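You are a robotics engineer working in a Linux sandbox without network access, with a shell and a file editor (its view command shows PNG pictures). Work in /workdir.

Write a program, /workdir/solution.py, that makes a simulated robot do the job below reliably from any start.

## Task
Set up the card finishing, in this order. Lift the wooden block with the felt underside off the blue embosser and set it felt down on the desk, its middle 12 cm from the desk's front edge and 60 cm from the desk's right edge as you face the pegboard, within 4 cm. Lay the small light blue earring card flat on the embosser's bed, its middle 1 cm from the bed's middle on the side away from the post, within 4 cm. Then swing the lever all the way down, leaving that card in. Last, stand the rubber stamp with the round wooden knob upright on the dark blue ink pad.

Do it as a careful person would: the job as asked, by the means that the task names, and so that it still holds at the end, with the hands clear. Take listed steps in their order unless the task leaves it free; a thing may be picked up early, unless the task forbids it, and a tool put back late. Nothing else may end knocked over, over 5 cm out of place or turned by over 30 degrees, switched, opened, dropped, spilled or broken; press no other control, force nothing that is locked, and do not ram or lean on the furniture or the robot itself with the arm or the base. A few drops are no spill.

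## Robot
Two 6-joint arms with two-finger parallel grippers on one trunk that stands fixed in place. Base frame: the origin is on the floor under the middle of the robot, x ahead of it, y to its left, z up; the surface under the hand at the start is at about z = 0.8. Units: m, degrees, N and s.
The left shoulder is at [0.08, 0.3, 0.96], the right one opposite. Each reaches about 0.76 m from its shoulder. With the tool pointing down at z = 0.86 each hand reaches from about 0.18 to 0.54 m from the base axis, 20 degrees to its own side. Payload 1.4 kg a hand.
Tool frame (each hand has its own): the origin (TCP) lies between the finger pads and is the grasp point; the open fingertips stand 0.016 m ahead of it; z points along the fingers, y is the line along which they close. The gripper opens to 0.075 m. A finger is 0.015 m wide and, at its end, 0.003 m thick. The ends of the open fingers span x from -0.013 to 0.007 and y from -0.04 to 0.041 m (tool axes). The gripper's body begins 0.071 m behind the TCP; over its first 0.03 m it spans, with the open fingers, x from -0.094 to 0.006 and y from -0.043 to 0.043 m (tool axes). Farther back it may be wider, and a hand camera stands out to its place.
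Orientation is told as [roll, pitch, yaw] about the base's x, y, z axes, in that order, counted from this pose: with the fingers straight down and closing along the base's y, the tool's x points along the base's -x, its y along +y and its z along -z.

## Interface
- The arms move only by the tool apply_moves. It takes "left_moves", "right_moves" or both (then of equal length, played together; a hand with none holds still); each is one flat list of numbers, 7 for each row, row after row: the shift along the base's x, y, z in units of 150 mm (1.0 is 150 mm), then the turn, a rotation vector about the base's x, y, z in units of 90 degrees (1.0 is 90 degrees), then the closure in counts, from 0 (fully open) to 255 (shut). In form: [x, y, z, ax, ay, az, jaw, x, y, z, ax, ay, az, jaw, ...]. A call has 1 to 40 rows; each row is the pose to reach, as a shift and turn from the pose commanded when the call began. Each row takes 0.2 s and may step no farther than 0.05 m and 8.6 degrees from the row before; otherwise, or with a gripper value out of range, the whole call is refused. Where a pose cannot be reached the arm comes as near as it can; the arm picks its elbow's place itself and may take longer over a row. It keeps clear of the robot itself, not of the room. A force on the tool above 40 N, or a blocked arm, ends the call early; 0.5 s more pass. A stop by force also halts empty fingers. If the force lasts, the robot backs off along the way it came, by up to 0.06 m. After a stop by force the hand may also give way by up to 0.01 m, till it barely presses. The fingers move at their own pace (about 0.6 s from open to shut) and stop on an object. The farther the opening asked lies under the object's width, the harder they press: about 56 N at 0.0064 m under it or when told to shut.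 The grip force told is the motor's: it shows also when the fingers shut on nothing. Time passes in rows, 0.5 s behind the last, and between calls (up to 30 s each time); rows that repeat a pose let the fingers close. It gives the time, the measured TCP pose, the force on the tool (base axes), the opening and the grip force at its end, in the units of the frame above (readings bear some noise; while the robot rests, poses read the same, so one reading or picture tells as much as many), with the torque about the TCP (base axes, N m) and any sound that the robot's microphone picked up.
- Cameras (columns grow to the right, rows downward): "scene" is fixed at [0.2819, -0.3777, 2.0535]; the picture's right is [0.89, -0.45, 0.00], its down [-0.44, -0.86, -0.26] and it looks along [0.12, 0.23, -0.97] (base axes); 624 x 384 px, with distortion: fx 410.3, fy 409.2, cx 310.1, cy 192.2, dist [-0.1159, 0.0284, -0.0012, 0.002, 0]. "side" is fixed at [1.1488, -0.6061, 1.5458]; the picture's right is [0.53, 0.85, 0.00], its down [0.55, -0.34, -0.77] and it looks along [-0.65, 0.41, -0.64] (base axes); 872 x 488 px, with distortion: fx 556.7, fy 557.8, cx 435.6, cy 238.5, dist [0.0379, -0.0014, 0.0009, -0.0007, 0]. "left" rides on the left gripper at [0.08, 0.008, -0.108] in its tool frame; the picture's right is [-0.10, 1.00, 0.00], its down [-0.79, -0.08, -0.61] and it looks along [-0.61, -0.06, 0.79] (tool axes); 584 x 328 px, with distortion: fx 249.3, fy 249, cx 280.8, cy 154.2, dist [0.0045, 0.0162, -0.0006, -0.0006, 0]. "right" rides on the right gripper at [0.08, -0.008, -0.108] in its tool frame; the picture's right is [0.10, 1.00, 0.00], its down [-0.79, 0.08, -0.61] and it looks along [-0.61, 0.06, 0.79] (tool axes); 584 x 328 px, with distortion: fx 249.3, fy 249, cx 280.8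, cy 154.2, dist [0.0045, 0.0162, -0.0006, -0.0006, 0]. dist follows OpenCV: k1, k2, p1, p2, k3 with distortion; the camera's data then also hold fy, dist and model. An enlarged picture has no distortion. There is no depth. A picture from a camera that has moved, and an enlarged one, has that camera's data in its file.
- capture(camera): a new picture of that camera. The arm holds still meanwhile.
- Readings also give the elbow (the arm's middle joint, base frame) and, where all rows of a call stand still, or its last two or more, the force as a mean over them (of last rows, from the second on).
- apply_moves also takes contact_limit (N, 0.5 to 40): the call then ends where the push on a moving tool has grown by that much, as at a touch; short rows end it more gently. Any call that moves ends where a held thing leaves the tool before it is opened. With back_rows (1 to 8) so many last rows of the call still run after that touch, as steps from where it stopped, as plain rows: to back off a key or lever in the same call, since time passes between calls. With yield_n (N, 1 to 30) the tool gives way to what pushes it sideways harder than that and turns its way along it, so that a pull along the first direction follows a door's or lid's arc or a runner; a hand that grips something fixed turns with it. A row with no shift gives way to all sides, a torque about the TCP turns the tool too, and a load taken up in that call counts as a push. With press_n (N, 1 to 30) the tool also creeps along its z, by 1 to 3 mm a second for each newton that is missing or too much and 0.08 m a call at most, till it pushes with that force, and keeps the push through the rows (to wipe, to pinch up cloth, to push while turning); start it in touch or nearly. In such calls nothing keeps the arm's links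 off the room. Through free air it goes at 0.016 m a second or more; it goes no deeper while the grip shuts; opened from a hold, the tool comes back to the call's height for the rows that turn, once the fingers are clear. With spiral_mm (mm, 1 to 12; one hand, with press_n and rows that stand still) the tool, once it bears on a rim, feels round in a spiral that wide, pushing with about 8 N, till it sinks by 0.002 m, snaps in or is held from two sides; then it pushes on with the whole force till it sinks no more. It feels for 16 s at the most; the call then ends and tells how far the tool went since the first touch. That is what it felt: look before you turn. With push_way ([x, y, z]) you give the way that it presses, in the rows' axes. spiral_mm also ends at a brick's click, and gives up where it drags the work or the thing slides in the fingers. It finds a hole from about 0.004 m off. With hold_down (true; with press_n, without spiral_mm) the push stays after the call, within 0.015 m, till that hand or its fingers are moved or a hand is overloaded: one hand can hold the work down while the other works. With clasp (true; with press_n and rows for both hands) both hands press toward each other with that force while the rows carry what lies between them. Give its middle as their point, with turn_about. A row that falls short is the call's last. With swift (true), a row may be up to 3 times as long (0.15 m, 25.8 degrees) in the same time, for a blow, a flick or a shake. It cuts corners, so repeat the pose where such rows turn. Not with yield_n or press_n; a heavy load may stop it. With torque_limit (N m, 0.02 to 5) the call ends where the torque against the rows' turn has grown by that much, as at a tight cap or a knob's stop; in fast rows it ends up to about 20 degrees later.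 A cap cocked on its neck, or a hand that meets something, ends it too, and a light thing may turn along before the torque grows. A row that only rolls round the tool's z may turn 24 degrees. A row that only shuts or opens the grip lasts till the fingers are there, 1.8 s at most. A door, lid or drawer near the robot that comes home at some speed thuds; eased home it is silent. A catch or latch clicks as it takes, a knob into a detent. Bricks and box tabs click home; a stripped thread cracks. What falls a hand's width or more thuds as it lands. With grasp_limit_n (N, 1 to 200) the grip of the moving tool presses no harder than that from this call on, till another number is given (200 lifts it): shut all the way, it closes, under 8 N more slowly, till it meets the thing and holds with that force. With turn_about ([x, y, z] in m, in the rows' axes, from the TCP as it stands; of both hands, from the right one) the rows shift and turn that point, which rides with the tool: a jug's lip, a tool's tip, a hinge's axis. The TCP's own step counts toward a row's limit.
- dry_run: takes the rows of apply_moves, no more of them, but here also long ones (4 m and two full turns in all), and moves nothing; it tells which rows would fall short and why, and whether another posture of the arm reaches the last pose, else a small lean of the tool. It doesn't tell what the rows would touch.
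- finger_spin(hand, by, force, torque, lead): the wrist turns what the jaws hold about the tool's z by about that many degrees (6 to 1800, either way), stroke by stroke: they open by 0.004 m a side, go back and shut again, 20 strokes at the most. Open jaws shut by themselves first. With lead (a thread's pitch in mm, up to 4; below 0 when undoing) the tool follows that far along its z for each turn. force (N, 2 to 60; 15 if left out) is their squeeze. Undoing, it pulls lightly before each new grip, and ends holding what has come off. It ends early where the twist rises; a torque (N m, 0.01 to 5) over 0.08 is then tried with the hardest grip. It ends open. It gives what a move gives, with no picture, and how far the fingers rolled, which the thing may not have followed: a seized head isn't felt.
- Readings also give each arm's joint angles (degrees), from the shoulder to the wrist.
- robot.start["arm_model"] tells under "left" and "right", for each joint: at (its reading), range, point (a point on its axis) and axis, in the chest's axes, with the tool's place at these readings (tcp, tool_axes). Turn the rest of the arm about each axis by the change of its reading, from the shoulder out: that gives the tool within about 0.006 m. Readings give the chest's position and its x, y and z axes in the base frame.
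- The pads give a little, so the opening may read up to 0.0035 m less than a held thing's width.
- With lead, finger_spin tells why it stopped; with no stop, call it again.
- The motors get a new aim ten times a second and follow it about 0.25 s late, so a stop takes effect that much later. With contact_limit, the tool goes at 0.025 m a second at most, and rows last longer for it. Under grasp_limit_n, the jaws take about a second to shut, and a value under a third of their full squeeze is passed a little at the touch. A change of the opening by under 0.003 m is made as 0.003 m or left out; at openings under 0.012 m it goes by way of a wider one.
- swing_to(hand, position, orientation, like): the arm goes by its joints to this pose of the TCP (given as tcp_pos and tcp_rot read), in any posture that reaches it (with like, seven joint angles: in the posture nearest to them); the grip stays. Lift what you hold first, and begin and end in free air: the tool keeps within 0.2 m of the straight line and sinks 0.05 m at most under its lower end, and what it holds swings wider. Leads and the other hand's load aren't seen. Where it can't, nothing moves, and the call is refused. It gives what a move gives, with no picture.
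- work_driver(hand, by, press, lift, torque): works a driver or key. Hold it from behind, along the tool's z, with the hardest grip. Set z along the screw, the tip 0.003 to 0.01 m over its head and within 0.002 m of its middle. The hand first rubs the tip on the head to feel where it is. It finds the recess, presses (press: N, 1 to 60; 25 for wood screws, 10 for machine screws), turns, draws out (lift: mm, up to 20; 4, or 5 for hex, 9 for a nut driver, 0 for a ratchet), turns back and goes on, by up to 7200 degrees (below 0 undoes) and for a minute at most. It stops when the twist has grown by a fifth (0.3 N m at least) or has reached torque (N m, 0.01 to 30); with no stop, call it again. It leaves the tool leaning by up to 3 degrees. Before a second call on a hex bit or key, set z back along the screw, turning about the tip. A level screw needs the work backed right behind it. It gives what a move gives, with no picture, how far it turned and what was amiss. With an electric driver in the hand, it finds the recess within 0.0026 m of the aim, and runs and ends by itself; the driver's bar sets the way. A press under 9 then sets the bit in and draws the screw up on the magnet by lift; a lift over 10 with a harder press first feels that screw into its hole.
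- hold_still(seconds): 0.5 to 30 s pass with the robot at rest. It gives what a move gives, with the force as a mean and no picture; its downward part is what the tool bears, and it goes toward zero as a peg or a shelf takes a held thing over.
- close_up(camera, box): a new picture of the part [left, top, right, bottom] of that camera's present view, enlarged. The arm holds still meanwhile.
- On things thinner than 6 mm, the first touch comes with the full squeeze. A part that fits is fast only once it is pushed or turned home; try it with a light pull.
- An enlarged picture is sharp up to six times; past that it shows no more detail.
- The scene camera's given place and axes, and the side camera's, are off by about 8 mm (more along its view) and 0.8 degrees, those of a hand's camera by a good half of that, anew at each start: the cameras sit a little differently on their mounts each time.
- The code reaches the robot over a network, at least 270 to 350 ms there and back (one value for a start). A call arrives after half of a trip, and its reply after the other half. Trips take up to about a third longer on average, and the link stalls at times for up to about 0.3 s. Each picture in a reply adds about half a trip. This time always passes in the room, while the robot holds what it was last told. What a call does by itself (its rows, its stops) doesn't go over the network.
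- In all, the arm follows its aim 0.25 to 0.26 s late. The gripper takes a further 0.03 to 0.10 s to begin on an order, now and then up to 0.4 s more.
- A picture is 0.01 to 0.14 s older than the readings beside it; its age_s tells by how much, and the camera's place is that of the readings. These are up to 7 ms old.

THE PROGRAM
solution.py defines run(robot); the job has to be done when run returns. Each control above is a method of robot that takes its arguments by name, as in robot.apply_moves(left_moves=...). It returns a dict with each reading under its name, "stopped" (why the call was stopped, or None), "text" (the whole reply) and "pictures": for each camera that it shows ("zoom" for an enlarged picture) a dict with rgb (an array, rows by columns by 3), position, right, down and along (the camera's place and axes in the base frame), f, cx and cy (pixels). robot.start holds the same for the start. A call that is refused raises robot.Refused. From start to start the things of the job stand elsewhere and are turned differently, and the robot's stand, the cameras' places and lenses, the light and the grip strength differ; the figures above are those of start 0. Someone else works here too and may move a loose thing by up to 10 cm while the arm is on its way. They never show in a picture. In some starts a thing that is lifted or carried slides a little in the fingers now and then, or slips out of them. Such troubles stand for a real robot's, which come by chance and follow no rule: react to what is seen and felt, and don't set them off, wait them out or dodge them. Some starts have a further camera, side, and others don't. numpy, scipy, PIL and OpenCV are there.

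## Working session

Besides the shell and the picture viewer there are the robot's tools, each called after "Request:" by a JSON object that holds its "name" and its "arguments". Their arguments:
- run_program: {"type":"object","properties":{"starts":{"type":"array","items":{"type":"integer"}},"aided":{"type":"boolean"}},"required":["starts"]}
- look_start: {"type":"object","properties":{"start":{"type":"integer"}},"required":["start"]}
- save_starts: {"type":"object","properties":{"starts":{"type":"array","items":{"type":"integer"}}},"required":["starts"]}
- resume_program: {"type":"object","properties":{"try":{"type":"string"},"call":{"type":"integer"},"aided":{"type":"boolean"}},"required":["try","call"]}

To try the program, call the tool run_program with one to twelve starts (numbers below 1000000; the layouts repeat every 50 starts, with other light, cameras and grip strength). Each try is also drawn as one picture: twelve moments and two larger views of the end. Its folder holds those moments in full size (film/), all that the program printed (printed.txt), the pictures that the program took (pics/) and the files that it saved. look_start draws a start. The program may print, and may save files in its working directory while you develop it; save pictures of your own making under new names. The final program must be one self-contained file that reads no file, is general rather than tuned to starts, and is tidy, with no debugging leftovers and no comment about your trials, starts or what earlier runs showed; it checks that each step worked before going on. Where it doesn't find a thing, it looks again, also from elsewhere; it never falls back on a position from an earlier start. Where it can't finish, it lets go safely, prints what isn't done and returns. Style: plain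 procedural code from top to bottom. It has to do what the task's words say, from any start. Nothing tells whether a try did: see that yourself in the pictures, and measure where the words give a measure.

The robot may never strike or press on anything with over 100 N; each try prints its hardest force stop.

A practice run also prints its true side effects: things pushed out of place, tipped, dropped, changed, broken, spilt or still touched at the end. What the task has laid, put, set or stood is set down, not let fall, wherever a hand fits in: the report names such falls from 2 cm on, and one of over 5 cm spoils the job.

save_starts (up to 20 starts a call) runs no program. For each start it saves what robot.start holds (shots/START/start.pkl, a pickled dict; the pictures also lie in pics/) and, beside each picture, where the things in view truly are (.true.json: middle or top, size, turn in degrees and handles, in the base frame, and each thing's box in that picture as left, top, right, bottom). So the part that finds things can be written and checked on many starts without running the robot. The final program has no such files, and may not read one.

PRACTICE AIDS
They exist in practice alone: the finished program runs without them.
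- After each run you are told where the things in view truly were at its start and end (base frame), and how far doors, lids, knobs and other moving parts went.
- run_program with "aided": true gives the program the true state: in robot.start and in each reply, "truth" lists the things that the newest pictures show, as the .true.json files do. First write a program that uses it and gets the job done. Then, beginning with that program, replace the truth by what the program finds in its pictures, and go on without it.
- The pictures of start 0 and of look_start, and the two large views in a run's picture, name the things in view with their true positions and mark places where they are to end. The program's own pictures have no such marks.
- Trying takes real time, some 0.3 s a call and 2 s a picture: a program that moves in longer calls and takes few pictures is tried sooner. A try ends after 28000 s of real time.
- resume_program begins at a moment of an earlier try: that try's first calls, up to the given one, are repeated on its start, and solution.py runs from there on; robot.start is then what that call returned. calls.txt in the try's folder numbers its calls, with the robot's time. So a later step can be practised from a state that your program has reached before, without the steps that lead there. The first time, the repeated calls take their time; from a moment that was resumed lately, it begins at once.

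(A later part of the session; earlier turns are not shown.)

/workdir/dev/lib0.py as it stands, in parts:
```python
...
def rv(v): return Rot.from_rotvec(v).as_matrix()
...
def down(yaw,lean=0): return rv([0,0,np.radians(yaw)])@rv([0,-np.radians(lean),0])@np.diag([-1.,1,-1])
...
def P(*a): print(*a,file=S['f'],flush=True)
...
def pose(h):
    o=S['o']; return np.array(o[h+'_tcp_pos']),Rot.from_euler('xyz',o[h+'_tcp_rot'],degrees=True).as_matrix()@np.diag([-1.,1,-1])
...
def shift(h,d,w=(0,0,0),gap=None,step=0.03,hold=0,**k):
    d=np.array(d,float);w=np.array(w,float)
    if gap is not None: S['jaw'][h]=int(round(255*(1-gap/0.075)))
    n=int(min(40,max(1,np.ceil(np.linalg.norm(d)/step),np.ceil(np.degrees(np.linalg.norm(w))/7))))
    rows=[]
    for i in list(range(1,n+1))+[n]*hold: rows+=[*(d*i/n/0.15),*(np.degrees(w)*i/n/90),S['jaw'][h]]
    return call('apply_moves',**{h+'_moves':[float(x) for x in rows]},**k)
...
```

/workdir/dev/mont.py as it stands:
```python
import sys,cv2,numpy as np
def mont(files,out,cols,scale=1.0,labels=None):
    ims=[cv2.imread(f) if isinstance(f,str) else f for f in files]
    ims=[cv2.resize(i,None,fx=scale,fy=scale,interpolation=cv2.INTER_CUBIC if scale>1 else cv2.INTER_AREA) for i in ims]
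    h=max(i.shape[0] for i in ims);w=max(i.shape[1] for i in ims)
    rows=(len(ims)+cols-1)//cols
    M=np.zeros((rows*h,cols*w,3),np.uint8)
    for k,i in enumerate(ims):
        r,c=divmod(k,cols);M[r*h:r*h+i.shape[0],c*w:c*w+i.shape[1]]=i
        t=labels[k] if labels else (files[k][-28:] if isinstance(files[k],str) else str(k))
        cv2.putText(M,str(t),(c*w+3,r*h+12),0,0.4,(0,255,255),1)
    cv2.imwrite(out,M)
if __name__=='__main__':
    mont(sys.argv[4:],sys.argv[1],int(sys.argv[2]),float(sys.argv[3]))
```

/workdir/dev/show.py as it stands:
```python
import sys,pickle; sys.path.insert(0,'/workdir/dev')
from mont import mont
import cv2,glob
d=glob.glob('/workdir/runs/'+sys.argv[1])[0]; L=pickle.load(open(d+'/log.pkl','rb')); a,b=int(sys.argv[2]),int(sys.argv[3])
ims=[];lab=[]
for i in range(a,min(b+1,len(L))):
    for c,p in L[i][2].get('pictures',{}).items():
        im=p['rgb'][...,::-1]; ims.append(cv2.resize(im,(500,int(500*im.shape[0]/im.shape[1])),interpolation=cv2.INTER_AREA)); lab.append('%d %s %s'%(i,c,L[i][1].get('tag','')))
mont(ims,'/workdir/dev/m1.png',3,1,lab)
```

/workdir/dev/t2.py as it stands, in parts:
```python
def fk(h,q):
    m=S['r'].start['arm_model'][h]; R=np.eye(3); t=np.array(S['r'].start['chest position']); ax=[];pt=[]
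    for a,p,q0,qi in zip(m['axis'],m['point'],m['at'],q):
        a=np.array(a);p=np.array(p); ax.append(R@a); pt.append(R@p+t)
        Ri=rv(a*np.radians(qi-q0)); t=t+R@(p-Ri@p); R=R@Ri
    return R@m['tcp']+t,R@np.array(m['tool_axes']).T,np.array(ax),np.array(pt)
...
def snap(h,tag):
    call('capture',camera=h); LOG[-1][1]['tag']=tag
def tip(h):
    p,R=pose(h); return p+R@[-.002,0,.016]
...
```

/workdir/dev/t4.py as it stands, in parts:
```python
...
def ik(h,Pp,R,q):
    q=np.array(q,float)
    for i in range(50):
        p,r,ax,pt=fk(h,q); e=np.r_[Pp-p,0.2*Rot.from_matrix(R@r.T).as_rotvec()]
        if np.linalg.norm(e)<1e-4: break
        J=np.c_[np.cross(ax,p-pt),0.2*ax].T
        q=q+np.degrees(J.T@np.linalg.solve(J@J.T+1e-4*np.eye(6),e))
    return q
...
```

```bash
cd /workdir; for s in 2 35 8; do echo; sed -n '/=====/,$p' runs/012_start$s/log.txt | cut -c1-170; done; python3 dev/show.py 012_start8 20 60; cp dev/m1.png dev/m2.png;  python3 dev/show.py 012_start2 20 60; python3 -c "
import cv2,numpy as np
a=cv2.imread('dev/m1.png');b=cv2.imread('dev/m2.png');cv2.imwrite('dev/m1.png',np.vstack([a,b]))"
```

```text
=====
go err [ 2.  -0.5  5.2] [-0.6 -0.   0.8] #16 [0.352, -0.4005, 0.9652] [-0.6, -10.0, 0.9] F [-6.6, 3.0, -2.4] gap 0.0745 0.1 None
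leans [21, 17, 13, 10] yaw -30.82278301810003
go err [-2.5  1.1 -2.2] [0.  0.6 0.4] #17 [0.4214, 0.1142, 0.9826] [-0.3, -21.5, -30.3] F [-2.4, 2.3, -2.0] gap 0.075 0.1 None
go err [ -2.    1.3 -10.5] [ 0.9  1.8 -0.3] #19 [0.5134, 0.0544, 0.9589] [-0.1, -20.0, -31.1] F [7.6, -4.1, 2.1] gap 0.0 43.8 None
go err [10.8 -0.9 17.3] [-1.6 -4.1  0.1] #21 [0.5149, 0.052, 0.9622] [0.8, -25.3, -31.0] F [-9.9, 6.8, -3.9] gap 0.0 43.6 None
4 est 15 true -0.0 r 115 y 3 [-10.   6.  -3.] [0.566, 0.05] lag 0.006 [ 0  0  0 -1  0]  
4 est 29 true -0.0 r 115 y 2 [-1.  1. -0.] [0.566, 0.05] lag 0.008 [ 0 -1  1 -1  1]  
4 est 38 true -0.0 r 118 y 1 [-4.  3.  0.] [0.566, 0.05] lag 0.006 [ 0 -1  1 -2  1]  
4 est 42 true -0.0 r 118 y 1 [ 2. -1.  4.] [0.566, 0.05] lag 0.006 [ 0  0  1 -2  0]  
4 est 43 true -0.0 r 118 y 1 [-6.  4.  4.] [0.566, 0.05] lag 0.012 [ 0  1  1 -2  0]  
6 est 43 true -0.0 r 118 y 1 [ 2. -0.  9.] [0.566, 0.05] lag 0.019 [ 0  2  2 -2  0]  
8 est 43 true -0.0 r 118 y 1 [-4.  5.  8.] [0.566, 0.05] lag 0.025 [ 0  2  2 -2  0]  
7 est 43 true -0.0 r 118 y 2 [-3.  3.  8.] [0.566, 0.05] lag 0.022 [ 0  2  2 -2 -1]  
4 est 43 true -0.0 r 118 y 1 [0. 1. 6.] [0.566, 0.05] lag 0.013 [ 0  1  1 -2 -1]  
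1 est 43 true -0.0 r 118 y 1 [ 3. -1.  6.] [0.566, 0.05] lag 0.005 [ 0  0  1 -2 -1]  
-2 est 43 true -0.0 r 118 y 1 [-3.  2.  0.] [0.566, 0.05] lag 0.008 [ 0 -1  0 -2 -1]  
-2 est 7 true -0.0 r 116 y -5 [-12.   5.  -5.] [0.567, 0.05] lag 0.028 [-1 -1 -1 -3  1]  
go err [13.9 -1.5  7. ] [-1.2 -3.1  0.3] #37 [0.5041, 0.0469, 0.9835] [0.7, -36.3, -30.9] F [7.1, -4.3, 2.6] gap 0.0 43.4 None
   >> embosser lever [0.535, 0.05, 0.88] None None -0.0

=====
go err [1.5 2.6 3.5] [-0.5 -0.2  0.9] #16 [0.3515, -0.3974, 0.9635] [-0.5, -10.2, 1.0] F [2.0, -1.3, -1.1] gap 0.0745 0.0 None
leans [28, 22, 18, 14] yaw -28.05980386367206
go err [-6.6  1.5 -2.6] [-0.1  0.7  0.3] #17 [0.4651, 0.1154, 0.9811] [-0.5, -30.4, -27.5] F [-1.3, 1.4, -0.5] gap 0.075 0.2 None
go err [  1.4   2.  -23.7] [ 1.3  2.5 -0.2] #19 [0.5647, 0.0559, 0.9446] [0.0, -28.2, -28.3] F [10.3, -4.2, 0.7] gap 0.0 39.9 None
go err [ 6.3 -2.7 27.8] [-1.8 -3.8 -0.3] #21 [0.5587, 0.0508, 0.9719] [0.2, -32.2, -28.5] F [-10.7, 5.9, -4.2] gap 0.0 39.7 None
4 est 9 true -0.0 r 117 y 1 [-3.  2.  1.] [0.616, 0.05] lag 0.013 [ 0 -1  4 -2  0]  
4 est 22 true -0.0 r 113 y 3 [-4.  1. -1.] [0.616, 0.05] lag 0.000 [ 0 -1  3 -2  0]  
4 est 31 true -0.0 r 116 y 3 [0. 1. 2.] [0.616, 0.05] lag 0.003 [ 0 -1  2 -2  0]  
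4 est 40 true -0.0 r 117 y 3 [-7.  5. -1.] [0.616, 0.05] lag 0.003 [ 0 -1  2 -2  0]  
4 est 47 true -0.0 r 117 y 3 [-4.  4.  1.] [0.616, 0.05] lag 0.002 [ 0  0  1 -1  0]  
4 est 47 true -0.0 r 117 y 3 [ 4. -1.  7.] [0.616, 0.05] lag 0.014 [ 0  0  3 -2 -1]  
6 est 47 true -0.0 r 117 y 3 [-6.  3.  5.] [0.616, 0.05] lag 0.021 [ 0  1  3 -3 -1]  
8 est 48 true -0.0 r 117 y 4 [-10.   6.   6.] [0.616, 0.05] lag 0.029 [ 0  1  4 -2 -1]  
7 est 47 true -0.0 r 117 y 4 [ 2. -1.  9.] [0.616, 0.05] lag 0.025 [ 0  1  3 -2 -1]  
4 est 47 true -0.0 r 117 y 3 [-4.  2.  4.] [0.616, 0.05] lag 0.014 [ 0  0  3 -3 -1]  
1 est 47 true -0.0 r 116 y 3 [-2.  2.  2.] [0.616, 0.05] lag 0.005 [ 0 -1  3 -3 -1]  
-2 est 47 true -0.0 r 116 y 2 [-5.  2. -1.] [0.616, 0.05] lag 0.010 [ 0 -2  2 -2 -1]  
-2 est 7 true -0.0 r 112 y -4 [-8.  3. -3.] [0.618, 0.05] lag 0.031 [-1 -2  0 -5  1]  
go err [17.7 -0.5 14.1] [-1.7 -4.9  1. ] #39 [0.5581, 0.0501, 0.9868] [1.1, -45.1, -27.8] F [4.2, -2.5, 1.2] gap 0.0 40.1 None
   >> embosser lever [0.586, 0.049, 0.88] None None -0.0

=====
go err [ 1.2 -3.5  1.8] [-0.8  0.1  1. ] #16 [0.3612, -0.2535, 0.9818] [-0.7, -24.5, 31.3] F [4.3, 0.0, 0.2] gap 0.0747 0.0 None
leans [28, 22, 18, 14] yaw 28.05980386367206
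go err [-3.4  0.1  3.7] [0.3 0.1 0. ] #17 [0.4683, -0.1138, 0.9874] [0.4, -31.1, 27.9] F [-4.5, -1.6, -1.9] gap 0.0747 0.2 None
go err [ 0.8 -0.2  2.3] [ 0.2 -0.4 -0.2] #19 [0.5641, -0.0541, 0.9706] [0.0, -31.5, 27.9] F [-4.3, -2.0, -0.8] gap 0.0 39.1 None
go err [8.9 0.6 2. ] [ 0.6 -1.6 -0.1] #21 [0.5613, -0.0529, 0.9461] [-0.3, -29.7, 28.1] F [-3.0, -2.3, -1.6] gap 0.0 39.1 None
4 est -5 true -0.0 r 113 y 2 [11.  4.  6.] [0.616, -0.05] lag 0.036 [ 1  1  2  5 -1]  
6 est -4 true -0.0 r 112 y 2 [8. 2. 6.] [0.616, -0.05] lag 0.050 [ 1  2  1  7 -2]  
8 est -3 true 0.0 r 112 y 2 [ 1. -2.  4.] [0.614, -0.05] lag 0.062 [ 1  3  1 10 -2]  
10 est -1 true 1.2 r 112 y 2 [ 7. -0.  8.] [0.613, -0.05] lag 0.073 [ 1  3  3 10 -3]  
12 est 12 true -0.0 r 106 y -2 [6. 0. 7.] [0.578, -0.051] lag 0.063 [ 1  2  3  9 -3]  
12 est 12 true -0.0 r 105 y -2 [ 7. -1. 10.] [0.578, -0.051] lag 0.070 [ 1  3  3  9 -2]  
14 est 13 true 0.4 r 105 y -2 [ 2. -4.  8.] [0.578, -0.051] lag 0.080 [ 1  3  4  9 -3]  
16 est 48 true -0.0 r 128 y -18 [ 4. -2.  3.] [0.509, -0.051] lag 0.020 [ 1  1  1  3 -2]  
16 est 55 true 0.0 r 120 y -19 [ 2. -4. 13.] [0.509, -0.051] lag 0.043 [ 1  4  3 -2  0]  
16 est 55 true 0.0 r 120 y -19 [ 3. -3. 14.] [0.509, -0.051] lag 0.043 [ 1  4  3 -2  0]  
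18 est 55 true 0.1 r 120 y -19 [ 4. -2. 16.] [0.509, -0.051] lag 0.050 [ 1  4  3 -2  0]  
20 est 55 true -0.0 r 120 y -19 [-1. -5. 16.] [0.509, -0.051] lag 0.057 [ 1  5  4 -2  0]  
19 est 55 true -0.0 r 120 y -19 [ 2. -3. 15.] [0.509, -0.051] lag 0.053 [ 1  4  4 -3  0]  
16 est 55 true -0.0 r 120 y -19 [ 6. -2. 14.] [0.509, -0.051] lag 0.043 [ 1  3  4 -3  0]  
13 est 55 true -0.0 r 120 y -19 [ 5. -3. 12.] [0.509, -0.051] lag 0.033 [ 1  2  3 -3  0]  
10 est 54 true -0.0 r 119 y -19 [ 1. -5.  7.] [0.509, -0.051] lag 0.024 [ 1  1  3 -3  0]  
7 est 54 true -0.0 r 119 y -19 [ 7. -0.  7.] [0.509, -0.051] lag 0.017 [ 1  1  2 -3 -1]  
4 est 54 true -0.0 r 118 y -19 [10.  1.  4.] [0.509, -0.051] lag 0.016 [ 1 -1  1 -3 -1]  
1 est 53 true -0.0 r 118 y -19 [-3. -5. -1.] [0.508, -0.05] lag 0.020 [ 1 -1  1 -3 -1]  
-2 est 50 true -0.0 r 118 y -14 [-5. -6. -2.] [0.508, -0.048] lag 0.022 [ 1 -2  0 -3 -2]  
-2 est -2 true -0.0 r 117 y 2 [7. 4. 1.] [0.508, -0.047] lag 0.014 [-1 -1  0 -2  0]  
go err [2.1 1.1 0.3] [-0.1 -0.   0.2] #47 [0.5539, -0.0511, 0.9864] [-0.1, -40.0, 28.3] F [-0.1, 1.5, 0.2] gap 0.0 38.9 None
   >> embosser lever [0.476, -0.045, 0.88] None None -0.0
```

View /workdir/dev/m1.png

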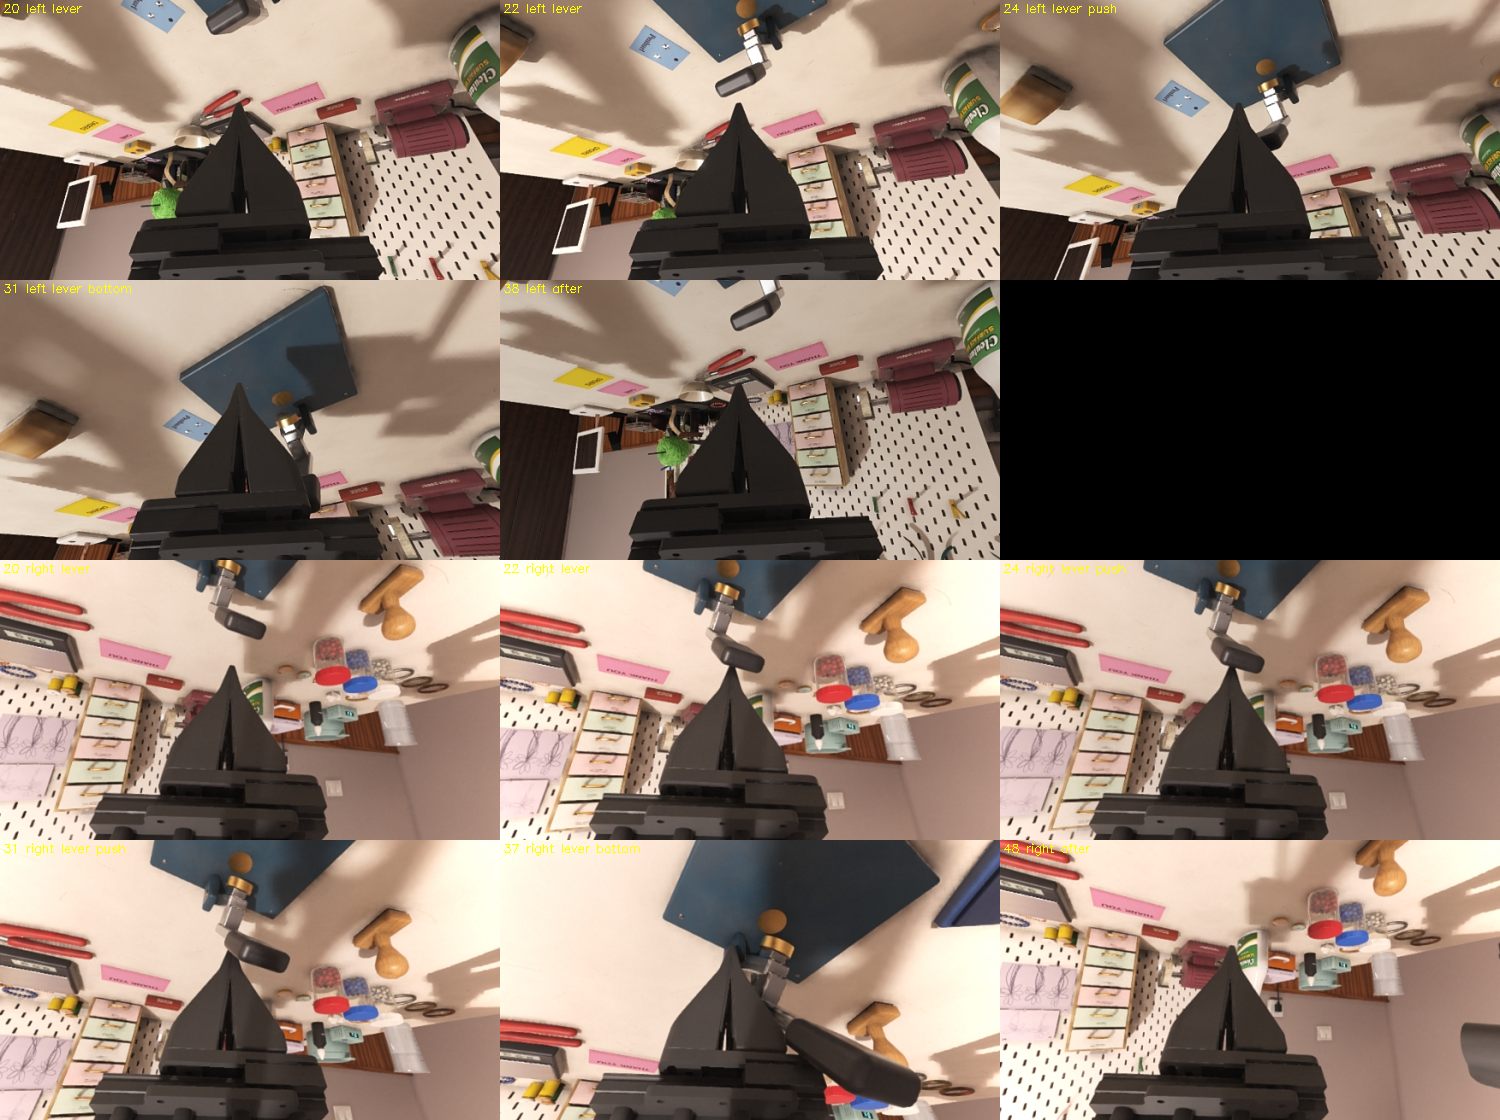

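```bash
cd /workdir; for r in 008 009 010; do echo $r; cut -c1-150 runs/${r}_start2/log.txt | head -16; done; for s in 3 35; do sed -n '/do_lever/,/do_stamp/p' runs/007_start$s/log.txt | cut -c1-140 | head -14; done
```

```text
008
['stopped', 'text', 'clock', 'left_tcp_pos', 'left_tcp_rot', 'left_contact_force', 'left_mean force', 'left_moment', 'left_finger_gap', 'left_gripper_
grip #1 [0.512, 0.0468, 0.9261] [-2.4, -45.1, 1.5] F [1.7, 1.4, 2.9] gap 0.0298 15.7 None
2 0 [0.5108, 0.0481, 0.9252] [-2.5, -44.9, 1.8] [-2.1, -3.7, 0.5] -0.0 [0.566, 0.051] 
4 0 [0.51, 0.0485, 0.9249] [-2.4, -44.7, 2.0] [2.2, 0.2, 5.5] -0.0 [0.566, 0.051] 
6 0 [0.5095, 0.0487, 0.9246] [-2.6, -44.7, 2.1] [3.3, 1.0, 6.8] -0.0 [0.566, 0.051] 
8 1 [0.5089, 0.0487, 0.9241] [-2.9, -44.7, 2.4] [-2.4, -7.7, 5.5] -0.0 [0.566, 0.051] 
10 1 [0.5085, 0.0486, 0.9239] [-2.9, -44.6, 2.4] [4.4, -2.1, 10.0] 0.0 [0.566, 0.051] 
12 2 [0.5072, 0.0482, 0.9225] [-3.2, -44.7, 2.7] [-1.3, -5.8, 8.2] 0.2 [0.566, 0.051] 
14 3 [0.5052, 0.0478, 0.9212] [-3.6, -44.5, 3.1] [5.4, 0.1, 14.4] 1.2 [0.566, 0.051] 
16 5 [0.4992, 0.0475, 0.9169] [-4.0, -44.1, 3.5] [2.6, -3.0, 13.6] 4.7 [0.566, 0.051] 
16 8 [0.4937, 0.0475, 0.9111] [-4.1, -43.8, 3.5] [5.3, -0.2, 15.8] 6.4 [0.566, 0.051] 
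16 12 [0.4899, 0.0474, 0.9076] [-4.1, -44.2, 3.5] [3.5, -1.4, 14.9] 8.9 [0.566, 0.051] 
16 15 [0.4879, 0.0471, 0.9051] [-3.8, -44.5, 3.4] [5.2, -0.5, 15.8] 10.4 [0.566, 0.051] 
18 17 [0.4818, 0.0469, 0.898] [-4.0, -44.2, 3.6] [1.9, -2.0, 15.9] 14.5 [0.566, 0.051] 
18 22 [0.478, 0.0469, 0.8927] [-4.0, -44.3, 3.5] [3.0, -1.6, 16.7] 17.5 [0.566, 0.051] 
18 26 [0.4752, 0.0472, 0.8876] [-3.9, -44.3, 3.5] [5.8, 0.3, 16.7] 18.7 [0.566, 0.052] 
009
grip #1 [0.511, 0.0465, 0.9272] [-2.3, -45.0, 1.5] F [0.3, 0.3, 2.8] gap 0.0294 56.8 None
10 45 0 [0.5067, 0.0484, 0.9245] [-2.4, -45.0, 2.5] [7.1, 5.0, 11.3] 0.3 [0.566, 0.052] lag 0.073 [ 3  3  6 -5] 
10 40 2 [0.5067, 0.0482, 0.925] [-2.8, -41.0, 2.6] [-4.0, -7.5, 5.6] -0.0 [0.566, 0.052] lag 0.074 [ 3  3  6 -6] 
12 35 1 [0.5062, 0.0477, 0.9259] [-2.8, -36.2, 2.4] [3.6, 1.0, 12.8] 0.0 [0.566, 0.052] lag 0.082 [ 4  3  7 -7] 
14 32 1 [0.4991, 0.042, 0.9108] [-4.7, -30.4, 3.2] [3.2, -2.1, 10.5] 0.3 [0.566, 0.052] lag 0.074 [ 2  6  5 -7] 
14 28 13 [0.5049, 0.0477, 0.925] [-2.0, -32.6, 1.9] [-2.4, -2.3, 13.2] 1.1 [0.566, 0.052] lag 0.099 [ 5  6  8 -9] 
14 32 1 [0.5045, 0.0479, 0.9253] [-2.2, -32.7, 2.0] [0.3, -5.4, 11.0] 1.2 [0.566, 0.052] lag 0.090 [ 3  6  7 -7] 
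16 32 1 [0.5008, 0.046, 0.9195] [-3.3, -31.4, 2.4] [4.4, 0.1, 13.8] 1.2 [0.566, 0.052] lag 0.095 [ 2  9  5 -8] 
16 30 7 [0.5025, 0.048, 0.9245] [-2.4, -32.5, 2.0] [-1.7, -3.9, 12.7] 1.8 [0.566, 0.052] lag 0.103 [ 5  5  9 -9] 
16 31 2 [0.5026, 0.0484, 0.9247] [-2.5, -32.2, 1.9] [0.4, -4.0, 12.9] 1.8 [0.565, 0.052] lag 0.100 [ 3  8  7 -8] 
18 31 2 [0.5036, 0.0511, 0.9303] [-1.4, -33.1, 1.5] [-0.8, -6.0, 12.8] 2.6 [0.565, 0.052] lag 0.116 [ 7  4 11 -9] 
18 33 -3 [0.5027, 0.0516, 0.9306] [-1.6, -33.3, 1.5] [3.9, -3.9, 13.8] 2.9 [0.565, 0.052] lag 0.116 [ 4  8  9 -8] 
20 33 -5 [0.4979, 0.0485, 0.9226] [-2.8, -32.1, 2.2] [3.4, -5.0, 15.2] 3.4 [0.565, 0.052] lag 0.118 [ 6  5 11 -9] 
20 30 4 [0.5112, 0.0493, 0.9297] [-2.7, -35.3, 1.4] [6.8, 4.9, 2.3] 0.2 [0.567, 0.051] lag 0.136 [  6   6  14 -12]  row 1 (right hand): the arm was bl
010
go err [ 4.7  2.2 -5.4] [-0.1 -0.1 -0.5] #1 [0.458, 0.0266, 0.978] [-0.2, -33.0, 39.4] F [-1.0, -1.5, -0.6] gap 0.0 43.3 stopped in row 8 (right hand)
go err [ -6.8  -3.1 -21.7] [-1.8  2.4 -0.4] #2 [0.5158, 0.0413, 0.9477] [0.1, -30.0, 39.4] F [5.1, 4.9, -1.4] gap 0.0 44.1 None
go err [10.8  2.4 32.8] [ 3.  -4.   0.2] #4 [0.5141, 0.0468, 0.9762] [-0.4, -38.0, 40.2] F [-10.3, -9.0, -4.3] gap 0.0 43.6 None
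6 33 0 [-37.  -4. -45.] [-1.8, -2.1, -0.7] -0.0 [0.513, 0.057] lag 0.013 [ 0 -3  0  0] 
6 21 31 [-39.  -0. -54.] [-0.6, -3.1, 5.0] -0.0 [0.513, 0.057] lag 0.031 [0 3 3 0] 
6 19 36 [-33.   5. -46.] [-2.5, -3.6, 6.2] -0.0 [0.513, 0.057] lag 0.055 [ 2  4  6 -1] 
6 21 30 [-39.   1. -62.] [-3.0, -6.4, 1.9] -0.0 [0.513, 0.057] lag 0.033 [-1  4  3 -1] 
6 17 40 [-45.  -3. -73.] [-0.2, -1.9, 4.6] -0.0 [0.513, 0.057] lag 0.034 [-1  6  2 -1] 
6 15 46 [-26.  15. -50.] [-2.2, -3.1, 6.7] 2.0 [0.512, 0.057] lag 0.081 [ 3  4 11  0] 
6 21 31 [-54.  -2. -92.] [10.7, 6.9, 3.0] -0.0 [0.492, 0.043] lag 0.025 [-2  3  4  0] 
6 10 57 [ -59.   -3. -100.] [-0.8, -2.1, 5.9] -0.0 [0.489, 0.041] lag 0.045 [1 4 5 0] 
6 9 61 [ -70.   -6. -121.] [0.8, 1.0, 4.5] -0.0 [0.489, 0.041] lag 0.024 [-1  5  2  0] 
6 5 71 [ -69.   -0. -130.] [-1.7, -0.6, 5.4] -0.0 [0.486, 0.039] lag 0.028 [  8 -13  11   1] 
6 3 74 [ -82.  -12. -157.] [4.1, 4.7, 2.9] -0.0 [0.486, 0.039] lag 0.020 [ 4 -7  8  1] 
6 0 83 [ -66.    3. -136.] [-1.1, -0.5, 11.6] 1.1 [0.486, 0.039] lag 0.054 [ 10 -10  10   1] 
6 2 78 [ -70.    0. -133.] [-4.2, -2.6, 8.1] 4.2 [0.482, 0.035] lag 0.053 [3 1 7 0] 
```

```bash
cd /workdir; python3 - <<'E'
import pickle,cv2,numpy as np,sys
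sys.path.insert(0,'dev')
from mont import mont
ims=[]
for r,idx in (('012_start8',(22,31,37)),('012_start2',(22,24,38))):
    L=pickle.load(open(f'runs/{r}/log.pkl','rb'))
    for i in idx:
        p=list(L[i][2]['pictures'].values())[0]; im=(255*(p['rgb'][...,::-1]/255.)**.6).astype(np.uint8)
        ims.append(im[:200,190:440] if i!=37 else cv2.resize(im[:328,170:580],(250,200)))
mont(ims,'dev/m1.png',3,2)
E
```

```text
(no output)
```

View /workdir/dev/m1.png

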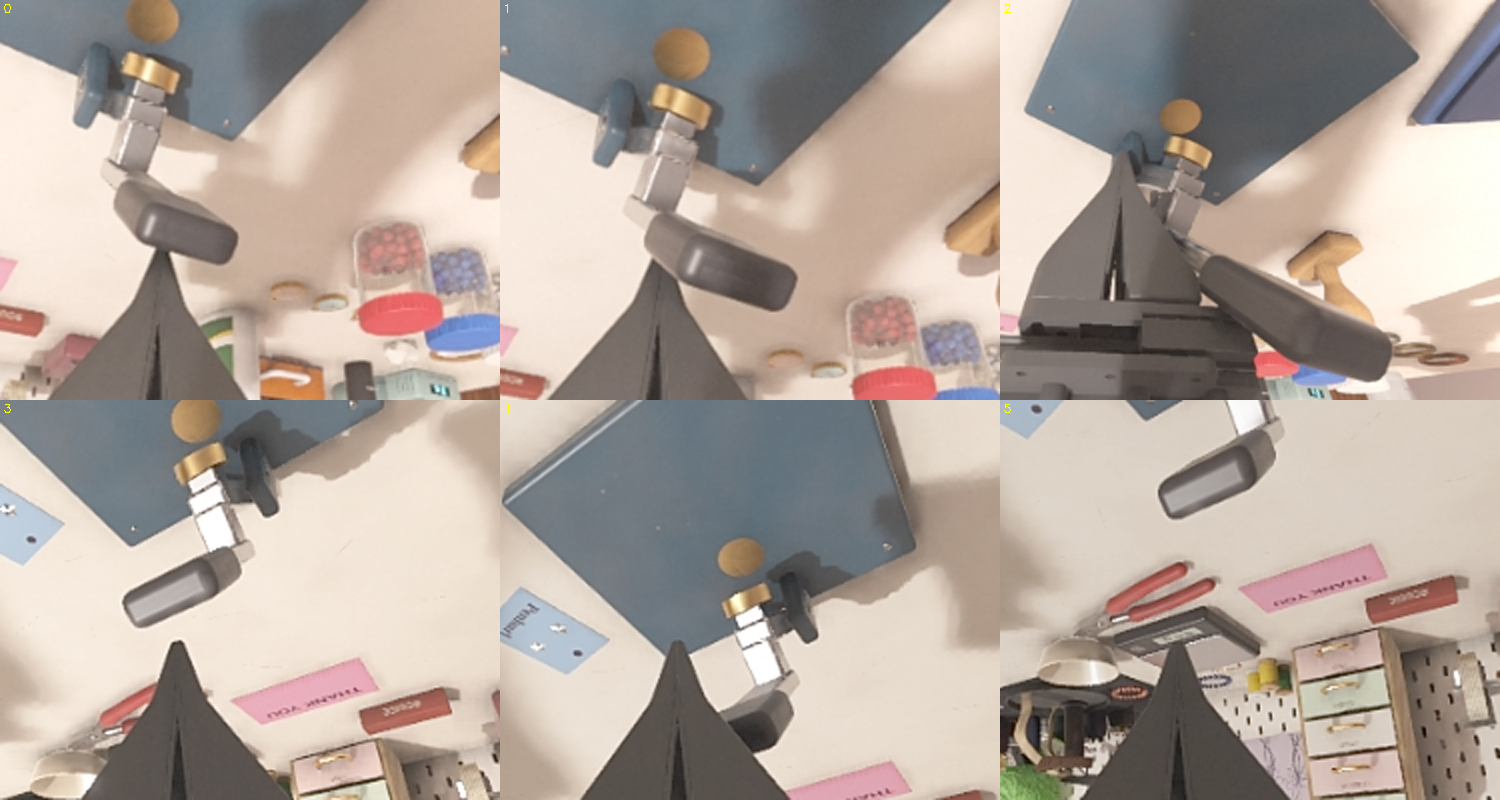

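```bash
cd /workdir; cat > dev/fric.py <<'E'
import sys,pickle,glob; sys.path.insert(0,'dev')
exec(open('dev/lib0.py').read()); exec(open('dev/t2.py').read()); exec(open('dev/t4.py').read())
class R_: pass
for d in sys.argv[2:]:
    L=pickle.load(open(d+'/log.pkl','rb')); S['r']=R_(); S['r'].start=L[0][2]; S['o']=dict(L[0][2])
    h=sys.argv[1]; aim=pose(h); q=np.array(S['o'][h+'_joint angles']); qc=ik(h,*aim,q); print(d,'start ik-q',np.round(qc-q,2))
    for i,(n,k,o) in enumerate(L[1:],1):
        S['o'].update(o)
        if h+'_moves' not in k: continue
        if 'press_n' in k: break
        r=np.array(k[h+'_moves'][-7:]); aim=(aim[0]+r[:3]*.15,rv(r[3:6]*np.pi/2)@aim[1])
        if o['stopped']: break
        q2=np.array(o[h+'_joint angles']); qc2=ik(h,*aim,q2); j=[0,1,3,4,5,6]
        f=lambda v:' '.join('%6.1f'%x for x in v[j])
        print('%3d move'%i,f(qc2-qc),'| err',f(qc2-q2),'| q',' '.join('%4.0f'%x for x in q2[[1,3,4]]),'fk-tcp',np.round((fk(h,q2)[0]-pose(h)[0])*1e3)); q=q2; qc=qc2
E
python3 dev/fric.py right runs/012_start8 | head -16; python3 dev/fric.py left runs/012_start2 | head -8;  python3 dev/fric.py left runs/007_start35 | head -12; python3 dev/fric.py right runs/007_start3 | head -14
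```

```text
runs/012_start8 start ik-q [-0.02 -0.02  0.    0.02 -0.    0.    0.08]
  1 move    6.3    3.0  -14.9   -3.6  -20.1  -50.3 | err    0.2    0.5   -0.5    0.2   -0.5   -0.4 | q   29   79   56 fk-tcp [-0. -0. -1.]
  3 move    1.6   23.1  -25.3   10.3  -25.0  -28.7 | err    0.1    1.0   -1.0    0.6   -0.6   -0.5 | q   52   54   66 fk-tcp [-0.  1. -1.]
  5 move    4.8    2.6    7.1  -14.3    0.6    7.0 | err    0.2    0.5    0.9   -0.8   -0.0    0.5 | q   55   59   53 fk-tcp [ 0.  0. -1.]
  7 move    0.0    0.0   -0.0   -0.0   -0.0    0.0 | err    0.2    0.4    0.1   -0.3    0.1    0.5 | q   55   60   52 fk-tcp [-0.  0.  0.]
  8 move   -0.5   -1.8   -1.0    3.1    0.6    0.1 | err   -0.1   -1.3   -0.2   -0.0    0.4    0.4 | q   55   59   55 fk-tcp [-0.  1. -0.]
 10 move  -25.8  -14.8   24.1   13.9   -0.1  -35.7 | err    0.1   -1.1    0.5   -0.0    0.2   -0.2 | q   40   83   69 fk-tcp [ 0.  0. -0.]
 12 move    0.2    3.1    4.1   -6.5    0.4   -0.5 | err    0.1    0.8   -0.0   -0.1    0.2   -0.2 | q   41   87   63 fk-tcp [-0. -0. -0.]
 13 move    0.0    0.0   -0.0    0.0    0.0    0.0 | err    0.0    0.5    0.1   -0.1    0.0   -0.1 | q   42   87   63 fk-tcp [ 1. -0. -0.]
 14 move   -4.0   -1.2  -13.9   19.8    1.0   -5.2 | err   -0.3   -0.4   -0.4    0.5    0.3   -0.7 | q   41   74   82 fk-tcp [-0.  0. -0.]
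 16 move   24.1  -46.2   36.0  -29.5   33.3   91.8 | err    0.1   -0.4   -0.1    0.3    0.2    0.6 | q   -5  110   53 fk-tcp [ 0.  0. -0.]
 17 move   17.0   26.0  -27.9   -6.2    7.2   18.8 | err    0.1    0.4   -0.2   -0.3    0.5    0.3 | q   20   82   47 fk-tcp [ 0. -0. -0.]
 18 move    0.0    0.0   -0.0    0.0    0.0   -0.0 | err   -0.1    0.3   -0.1   -0.0    0.0    0.2 | q   20   82   47 fk-tcp [ 0.  0. -0.]
 19 move    1.8   35.7  -54.7   19.2    0.9    1.4 | err    0.1    1.5   -2.2    1.2    0.1    0.2 | q   55   29   65 fk-tcp [-0. -0. -0.]
 21 move    0.7   -1.9    8.8   -3.4    0.3    0.4 | err    0.4    0.6   -0.5    2.3    0.0    0.5 | q   54   36   60 fk-tcp [-0.  0. -0.]
 23 move    0.8    0.5    2.9    4.5   -0.9    0.5 | err    0.9    1.5    1.3    7.2   -1.3    0.6 | q   53   37   60 fk-tcp [-0. -0. -0.]
runs/012_start2 start ik-q [ 0.   -0.    0.   -0.06  0.06  0.01  0.  ]
 17 move   27.2   -6.9  -11.7   -4.1   -1.7   -3.2 | err    0.1    0.1   -0.6   -0.1    0.1   -0.3 | q   19   81   58 fk-tcp [0. 0. 0.]
 18 move   -0.0    0.0   -0.0   -0.0   -0.0   -0.0 | err    0.1    0.1   -0.4   -0.0    0.2   -0.2 | q   19   81   58 fk-tcp [0. 0. 0.]
 19 move    1.4   36.3  -56.5   19.9    0.6    1.0 | err    0.1   -1.5    0.5   -1.4    0.2    0.1 | q   57   24   79 fk-tcp [ 0.  1. -0.]
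 21 move    0.7   -9.5   21.2  -12.7    0.4    0.9 | err    0.5    0.7   -0.3    1.7   -0.3    0.4 | q   46   46   63 fk-tcp [1. 0. 1.]
 23 move    0.8    3.3    1.0    5.6   -1.5    0.6 | err    0.2    0.9   -0.6    0.5   -0.5    0.2 | q   49   47   70 fk-tcp [-0.  1. -0.]
 25 move    1.2   -1.7    6.7   -2.4    0.9    1.3 | err    0.3   -0.3    0.5    0.0    0.2    0.3 | q   48   53   68 fk-tcp [ 0. -0. -0.]
 26 move    0.8    0.3    3.8   -2.1    0.7    0.9 | err    0.2    0.3    0.4   -0.2    0.3    0.3 | q   48   56   66 fk-tcp [-0.  0.  0.]
runs/007_start35 start ik-q [-0.02 -0.04  0.    0.06 -0.01  0.   -0.02]
  1 move   -0.3   -3.9   -9.7   13.5   -0.4    0.3 | err   -0.3   -0.1   -0.6    0.1   -0.2    0.3 | q   23   82   75 fk-tcp [ 0. -0.  0.]
  2 move  -55.2   -7.9    8.9  -11.3   -3.0  -14.5 | err   -0.3    0.5   -0.3   -0.7   -0.5   -0.3 | q   14   91   65 fk-tcp [-0. -0.  0.]
 53 move   59.0   -2.3    8.1    3.5  -12.2  -70.7 | err   -0.4    0.7   -0.7    0.2   -0.4   -1.0 | q   12  100   68 fk-tcp [-0.  0. -0.]
 55 move   12.1   31.4  -43.0   -2.2   19.1  100.0 | err   -0.1    0.2    0.7   -0.5   -0.1   -0.2 | q   44   55   66 fk-tcp [1. 0. 0.]
 57 move    0.1    0.0    5.2   -4.6    0.1    0.4 | err   -0.2    0.2    1.5   -1.4    0.1   -0.2 | q   44   60   62 fk-tcp [ 0. -0.  0.]
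 59 move    0.0    1.0    8.1   -9.2    0.1    0.0 | err   -0.1    0.1    2.0   -1.8    0.2   -0.3 | q   45   67   54 fk-tcp [ 0. -0.  0.]
 61 move    0.0   -0.0   -0.0    0.0   -0.0    0.0 | err   -0.1    0.0    1.5   -1.3   -0.0   -0.3 | q   45   68   53 fk-tcp [-0.  0.  0.]
 62 move   -0.0   -1.7   -5.3    7.0   -0.1    0.1 | err   -0.2   -1.3    0.1   -0.5   -0.1   -0.1 | q   44   64   59 fk-tcp [-0. -0.  1.]
 64 move  -12.4  -29.0   39.3    3.1  -20.6 -100.7 | err   -1.1   -0.2    0.1    0.3   -0.7   -1.4 | q   14  103   62 fk-tcp [ 0.  0. -0.]
 66 move   -1.0    0.9    7.9   -8.5   -0.0   -1.0 | err   -0.8    0.8    1.4   -2.0   -0.4   -1.2 | q   14  110   55 fk-tcp [0. 0. 0.]
 67 move   -0.0    0.0   -0.0   -0.0   -0.0   -0.0 | err   -0.8    1.1    0.3   -0.7   -0.4   -1.2 | q   14  111   54 fk-tcp [0. 0. 0.]
runs/007_start3 start ik-q [ 0.04  0.01  0.   -0.05  0.03  0.   -0.06]
  3 move  -51.9   21.8  -45.0   11.4    8.8   37.7 | err    0.2    1.8   -2.5    1.3    0.4    0.7 | q   47   51   70 fk-tcp [-0.  0. -0.]
  7 move   52.4  -37.0   67.6  -18.1   -9.5   53.7 | err   -0.2   -0.1   -0.0   -0.2   -0.5   -0.1 | q   12  116   53 fk-tcp [-0.  0. -0.]
  9 move   17.6   32.0  -51.1   18.9   -0.1  -72.7 | err    0.0    0.6   -0.5    0.4   -0.0   -0.7 | q   43   65   72 fk-tcp [-0.  0. -0.]
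 11 move    0.2    1.7    7.0   -8.5    0.3   -0.6 | err   -0.1    1.0   -0.3    0.3    0.2   -0.5 | q   44   72   63 fk-tcp [ 0. -0.  0.]
 13 move   -7.4  -19.6   15.6  -13.8  -30.1  -77.3 | err   -0.3   -1.0   -0.7    0.4   -0.5   -0.5 | q   27   88   49 fk-tcp [-0.  0. -0.]
 15 move    3.8   12.2  -10.0   -0.9  -13.6   -9.7 | err    0.2    0.7   -1.2    0.8   -0.6   -0.3 | q   37   78   48 fk-tcp [-1. -0. -0.]
 17 move    5.6    6.9    2.1  -12.1    1.6    6.7 | err    0.4    0.4    0.1   -0.6    0.5    0.7 | q   44   79   37 fk-tcp [ 0. -0. -0.]
 18 move   -0.0   -0.0    0.0   -0.0    0.0   -0.0 | err    0.4    0.4    0.1   -0.1    0.3    0.4 | q   44   79   37 fk-tcp [ 0. -0.  0.]
 19 move   -0.3   -2.7   -1.3    4.7    0.8   -0.1 | err    0.2   -0.8   -0.6    0.4    0.4    0.1 | q   43   79   41 fk-tcp [ 0.  0. -0.]
 21 move  -27.0  -16.4   26.7   13.8   -3.3  -37.1 | err   -0.3   -0.4   -0.2    0.3   -0.6   -0.8 | q   26  105   55 fk-tcp [0. 0. 0.]
 23 move   -0.6    4.1    2.8   -5.9   -0.5   -1.2 | err   -0.1    1.0    0.5   -0.8    0.0   -0.4 | q   29  107   50 fk-tcp [ 0. -0.  0.]
 24 move    0.0    0.0    0.0   -0.0    0.0   -0.0 | err   -0.2    1.0    0.5   -0.9    0.0   -0.4 | q   29  107   50 fk-tcp [-0.  0. -0.]
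 25 move   -4.6   -4.4  -11.4   21.3    1.5   -6.2 | err   -0.3   -1.2   -0.2    1.0    0.6   -0.8 | q   27   96   70 fk-tcp [-0.  0. -0.]
```

```bash
cd /workdir; sed -n 20,26p runs/012_start8/calls.txt | cut -c1-120; cat > dev/t7.py <<'E'
K=np.array([60,85,1,80,10.5,10,10.])
def main(robot):
    h='right'; TIP=np.array([0,0,.016]); pv=np.array([.616,-.05,.83])
    q=np.array(S['o'][h+'_joint angles']); aim=fk(h,q+[.4,.6,0,-.5,2.3,0,.5])[:2]
    yaw=28; L=[29,22,18,14]; v=tip(h)-pv; a0=np.degrees(np.arctan2(v[2],-v[0])); r0=np.hypot(v[0],v[2]); y0=v[1]; P(a0,r0,y0)
    arc=lambda th: pv+r0*np.array([-np.cos(np.radians(a0-th)),y0/r0,np.sin(np.radians(a0-th))])
    def push(F,th,ph):
        nonlocal aim,q
        R=down(yaw,np.interp(th,(0,15,30,45),L)); ref=arc(th); q=ik(h,ref-R@TIP,R,q); p,r,ax,pt=fk(h,q)
        ph=np.radians(ph); f=F*np.array([-np.sin(ph),0,-np.cos(ph)])
        dq=np.degrees(np.cross(ax,ref-pt)@f/K); new=fk(h,q+dq)[:2]
        shift(h,new[0]-aim[0],Rot.from_matrix(new[1]@aim[1].T).as_rotvec(),step=.008,hold=1); aim=new
        o=S['o'];T=S['T']['embosser lever']; v=tip(h)-pv; t2=a0-np.degrees(np.arctan2(v[2],-v[0]))
        P('%.0f ph %.0f est %.0f true %.1f r %.0f y %.0f'%(F,np.degrees(ph),t2,T['now'],np.hypot(v[0],v[2])*1e3,v[1]*1e3),np.round(o[h+'_contact_force']),T['pivot'][:2],'lag %.3f'%np.linalg.norm(new[0]-o[h+'_tcp_pos']),np.round(q+dq-o[h+'_joint angles']).astype(int)[[0,1,3,4,5]],(o['stopped'] or '')[10:60], o['text'][o['text'].find('ound'):][:40] if 'ound' in o['text'] else '')
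        return t2
    F=4; th=last=0; stall=0
    for i in range(40):
        th=push(F,np.clip(th,0,47),max(10-th*.5,-2))
        if S['o']['stopped'] or np.linalg.norm(tip(h)-arc(th))>.03: break
        if th-last<2.5: F+=2
        stall=stall+1 if th-last<1.2 else 0
        last=th
        if (stall>=3 and th>36) or F>36: break
        if i%3==0: snap(h,'lever push')
    snap(h,'lever bottom')
E
cat dev/lib0.py dev/t2.py dev/t4.py dev/t7.py > solution.py
```

```text
20 32.3 s capture
21 34.7 s apply_moves
22 35.0 s capture
23 36.9 s apply_moves
24 37.2 s capture
25 38.5 s apply_moves
26 39.8 s apply_moves
```

Request:
{"name": "resume_program", "arguments": {"try": "012_start8", "call": 22, "aided": true}}

```text
start 8: the program ran to its end; ended at 57 s after 21 calls; force stops 0; side effects: embosser lever is still touched; picture: runs/013_start8/film.png
truly, at the start (base frame, m): felt wiping block middle [0.545, -0.095, 0.829], turned -90.0 degrees; desk front top [0.48, -0.1, 0.8], turned -90.0 degrees; earring card middle [0.432, -0.2, 0.8], turned -142.0 degrees; embosser bed top [0.56, -0.05, 0.812], turned -90.0 degrees; embosser lever middle [0.584, -0.05, 0.88], turned to -0.0 degrees (shut 0.0, open 45.0); rubber stamp middle [0.542, 0.149, 0.839], turned -165.0 degrees; ink pad middle [0.374, 0.089, 0.807], turned -58.0 degrees; blue jar lid middle [0.665, 0.265, 0.867], turned -90.0 degrees; white jar lid middle [0.665, 0.34, 0.867], turned -90.0 degrees; blue bead jar middle [0.665, 0.265, 0.835], turned -90.0 degrees; white bead jar middle [0.665, 0.34, 0.835], turned -90.0 degrees; red jar lid middle [0.665, 0.19, 0.867], turned -90.0 degrees; red bead jar middle [0.665, 0.19, 0.835], turned -90.0 degrees; card embosser middle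 [0.565, -0.05, 0.821], turned -90.0 degrees; bangle middle [0.67, 0.43, 0.803], turned -90.0 degrees; wide shallow drawer middle [0.543, -0.089, 0.698], slid to 0.0 (shut 0.0, open 0.36)
truly, at the end (base frame, m): felt wiping block middle [0.46, -0.301, 0.817], turned -94.0 degrees; desk front top [0.48, -0.1, 0.8], turned -90.0 degrees; earring card middle [0.432, -0.2, 0.8], turned -142.0 degrees; embosser bed top [0.56, -0.05, 0.812], turned -90.0 degrees; embosser lever middle [0.584, -0.05, 0.88], turned to -0.0 degrees (shut 0.0, open 45.0); rubber stamp middle [0.542, 0.149, 0.839], turned -165.0 degrees; ink pad middle [0.374, 0.089, 0.807], turned -58.0 degrees; card embosser middle [0.565, -0.05, 0.821], turned -90.0 degrees; wide shallow drawer middle [0.543, -0.089, 0.698], slid to 0.0 (shut 0.0, open 0.36); blue jar lid middle [0.665, 0.265, 0.867], turned -90.0 degrees; white jar lid middle [0.665, 0.34, 0.867], turned -90.0 degrees; blue bead jar middle [0.665, 0.265, 0.835], turned -90.0 degrees; white bead jar middle [0.665, 0.34, 0.835], turned -90.0 degrees; red jar lid middle [0.665, 0.19, 0.867], turned -90.0 degrees; red bead jar middle [0.665, 0.19, 0.835], turned -90.0 degrees; bangle middle [0.67, 0.43, 0.803], turned -90.0 degrees
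truly, parts that move: embosser lever turns from 0 (shut) to 45 (open) degrees: -0 at the start, -0 to -0 on the way, -0 at the end; wide shallow drawer slides from 0 (shut) to 360 (open) mm: 0 at the start, 0 to 0 on the way, 0 at the end; left top drawer slides from 0 (shut) to 360 (open) mm: 0 at the start, 0 to 0 on the way, 0 at the end
```

```bash
cd /workdir; cat runs/013_start8/log.txt; python3 dev/show.py 013_start8 0 40
```

```text
65.91944282671247 0.11326723388356869 0.0017887940327523805
4 ph 10 est 10 true -0.0 r 103 y -5 [7. 3. 2.] [0.616, -0.05] lag 0.005 [ 0  0  1 -1  0]  
4 ph 5 est 19 true -0.0 r 106 y -3 [4. 1. 2.] [0.616, -0.05] lag 0.003 [ 0  2 -3  2  0]  
4 ph 1 est 27 true -0.0 r 106 y -3 [-1. -1. -1.] [0.616, -0.05] lag 0.002 [ 0  1 -2  1  0]  
4 ph -2 est 36 true -0.0 r 107 y -3 [4. 1. 0.] [0.616, -0.05] lag 0.002 [0 0 0 0 0]  
4 ph -2 est 45 true -0.0 r 109 y -3 [-6. -3. -0.] [0.616, -0.05] lag 0.003 [ 0  0 -1  0  0]  
4 ph -2 est 50 true -0.0 r 112 y -2 [-8. -3.  0.] [0.616, -0.05] lag 0.005 [0 1 0 0 0]  
4 ph -2 est 54 true -0.0 r 112 y -3 [ 0. -1.  0.] [0.616, -0.05] lag 0.002 [0 0 0 0 0]  
4 ph -2 est 54 true -0.0 r 112 y -3 [3. 1. 1.] [0.616, -0.05] lag 0.002 [0 0 0 0 0]  
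6 ph -2 est 57 true -0.0 r 114 y -4 [2. 0. 1.] [0.616, -0.05] lag 0.003 [0 0 0 0 0]  
6 ph -2 est 57 true -0.0 r 114 y -4 [2. 1. 0.] [0.616, -0.05] lag 0.003 [0 0 0 0 0]  
8 ph -2 est 59 true -0.0 r 116 y -6 [-3. -2.  1.] [0.616, -0.05] lag 0.007 [0 1 0 0 0]  
10 ph -2 est 61 true -0.0 r 116 y -6 [2. 1. 3.] [0.616, -0.05] lag 0.009 [0 1 0 0 0]  
10 ph -2 est 61 true -0.0 r 116 y -6 [3. 2. 3.] [0.616, -0.05] lag 0.009 [0 1 0 0 0]  
12 ph -2 est 62 true -0.0 r 116 y -7 [4. 1. 6.] [0.616, -0.05] lag 0.017 [0 2 1 0 0]  
14 ph -2 est 62 true -0.0 r 117 y -7 [-0.  0.  6.] [0.616, -0.05] lag 0.024 [0 2 1 0 0]  
```

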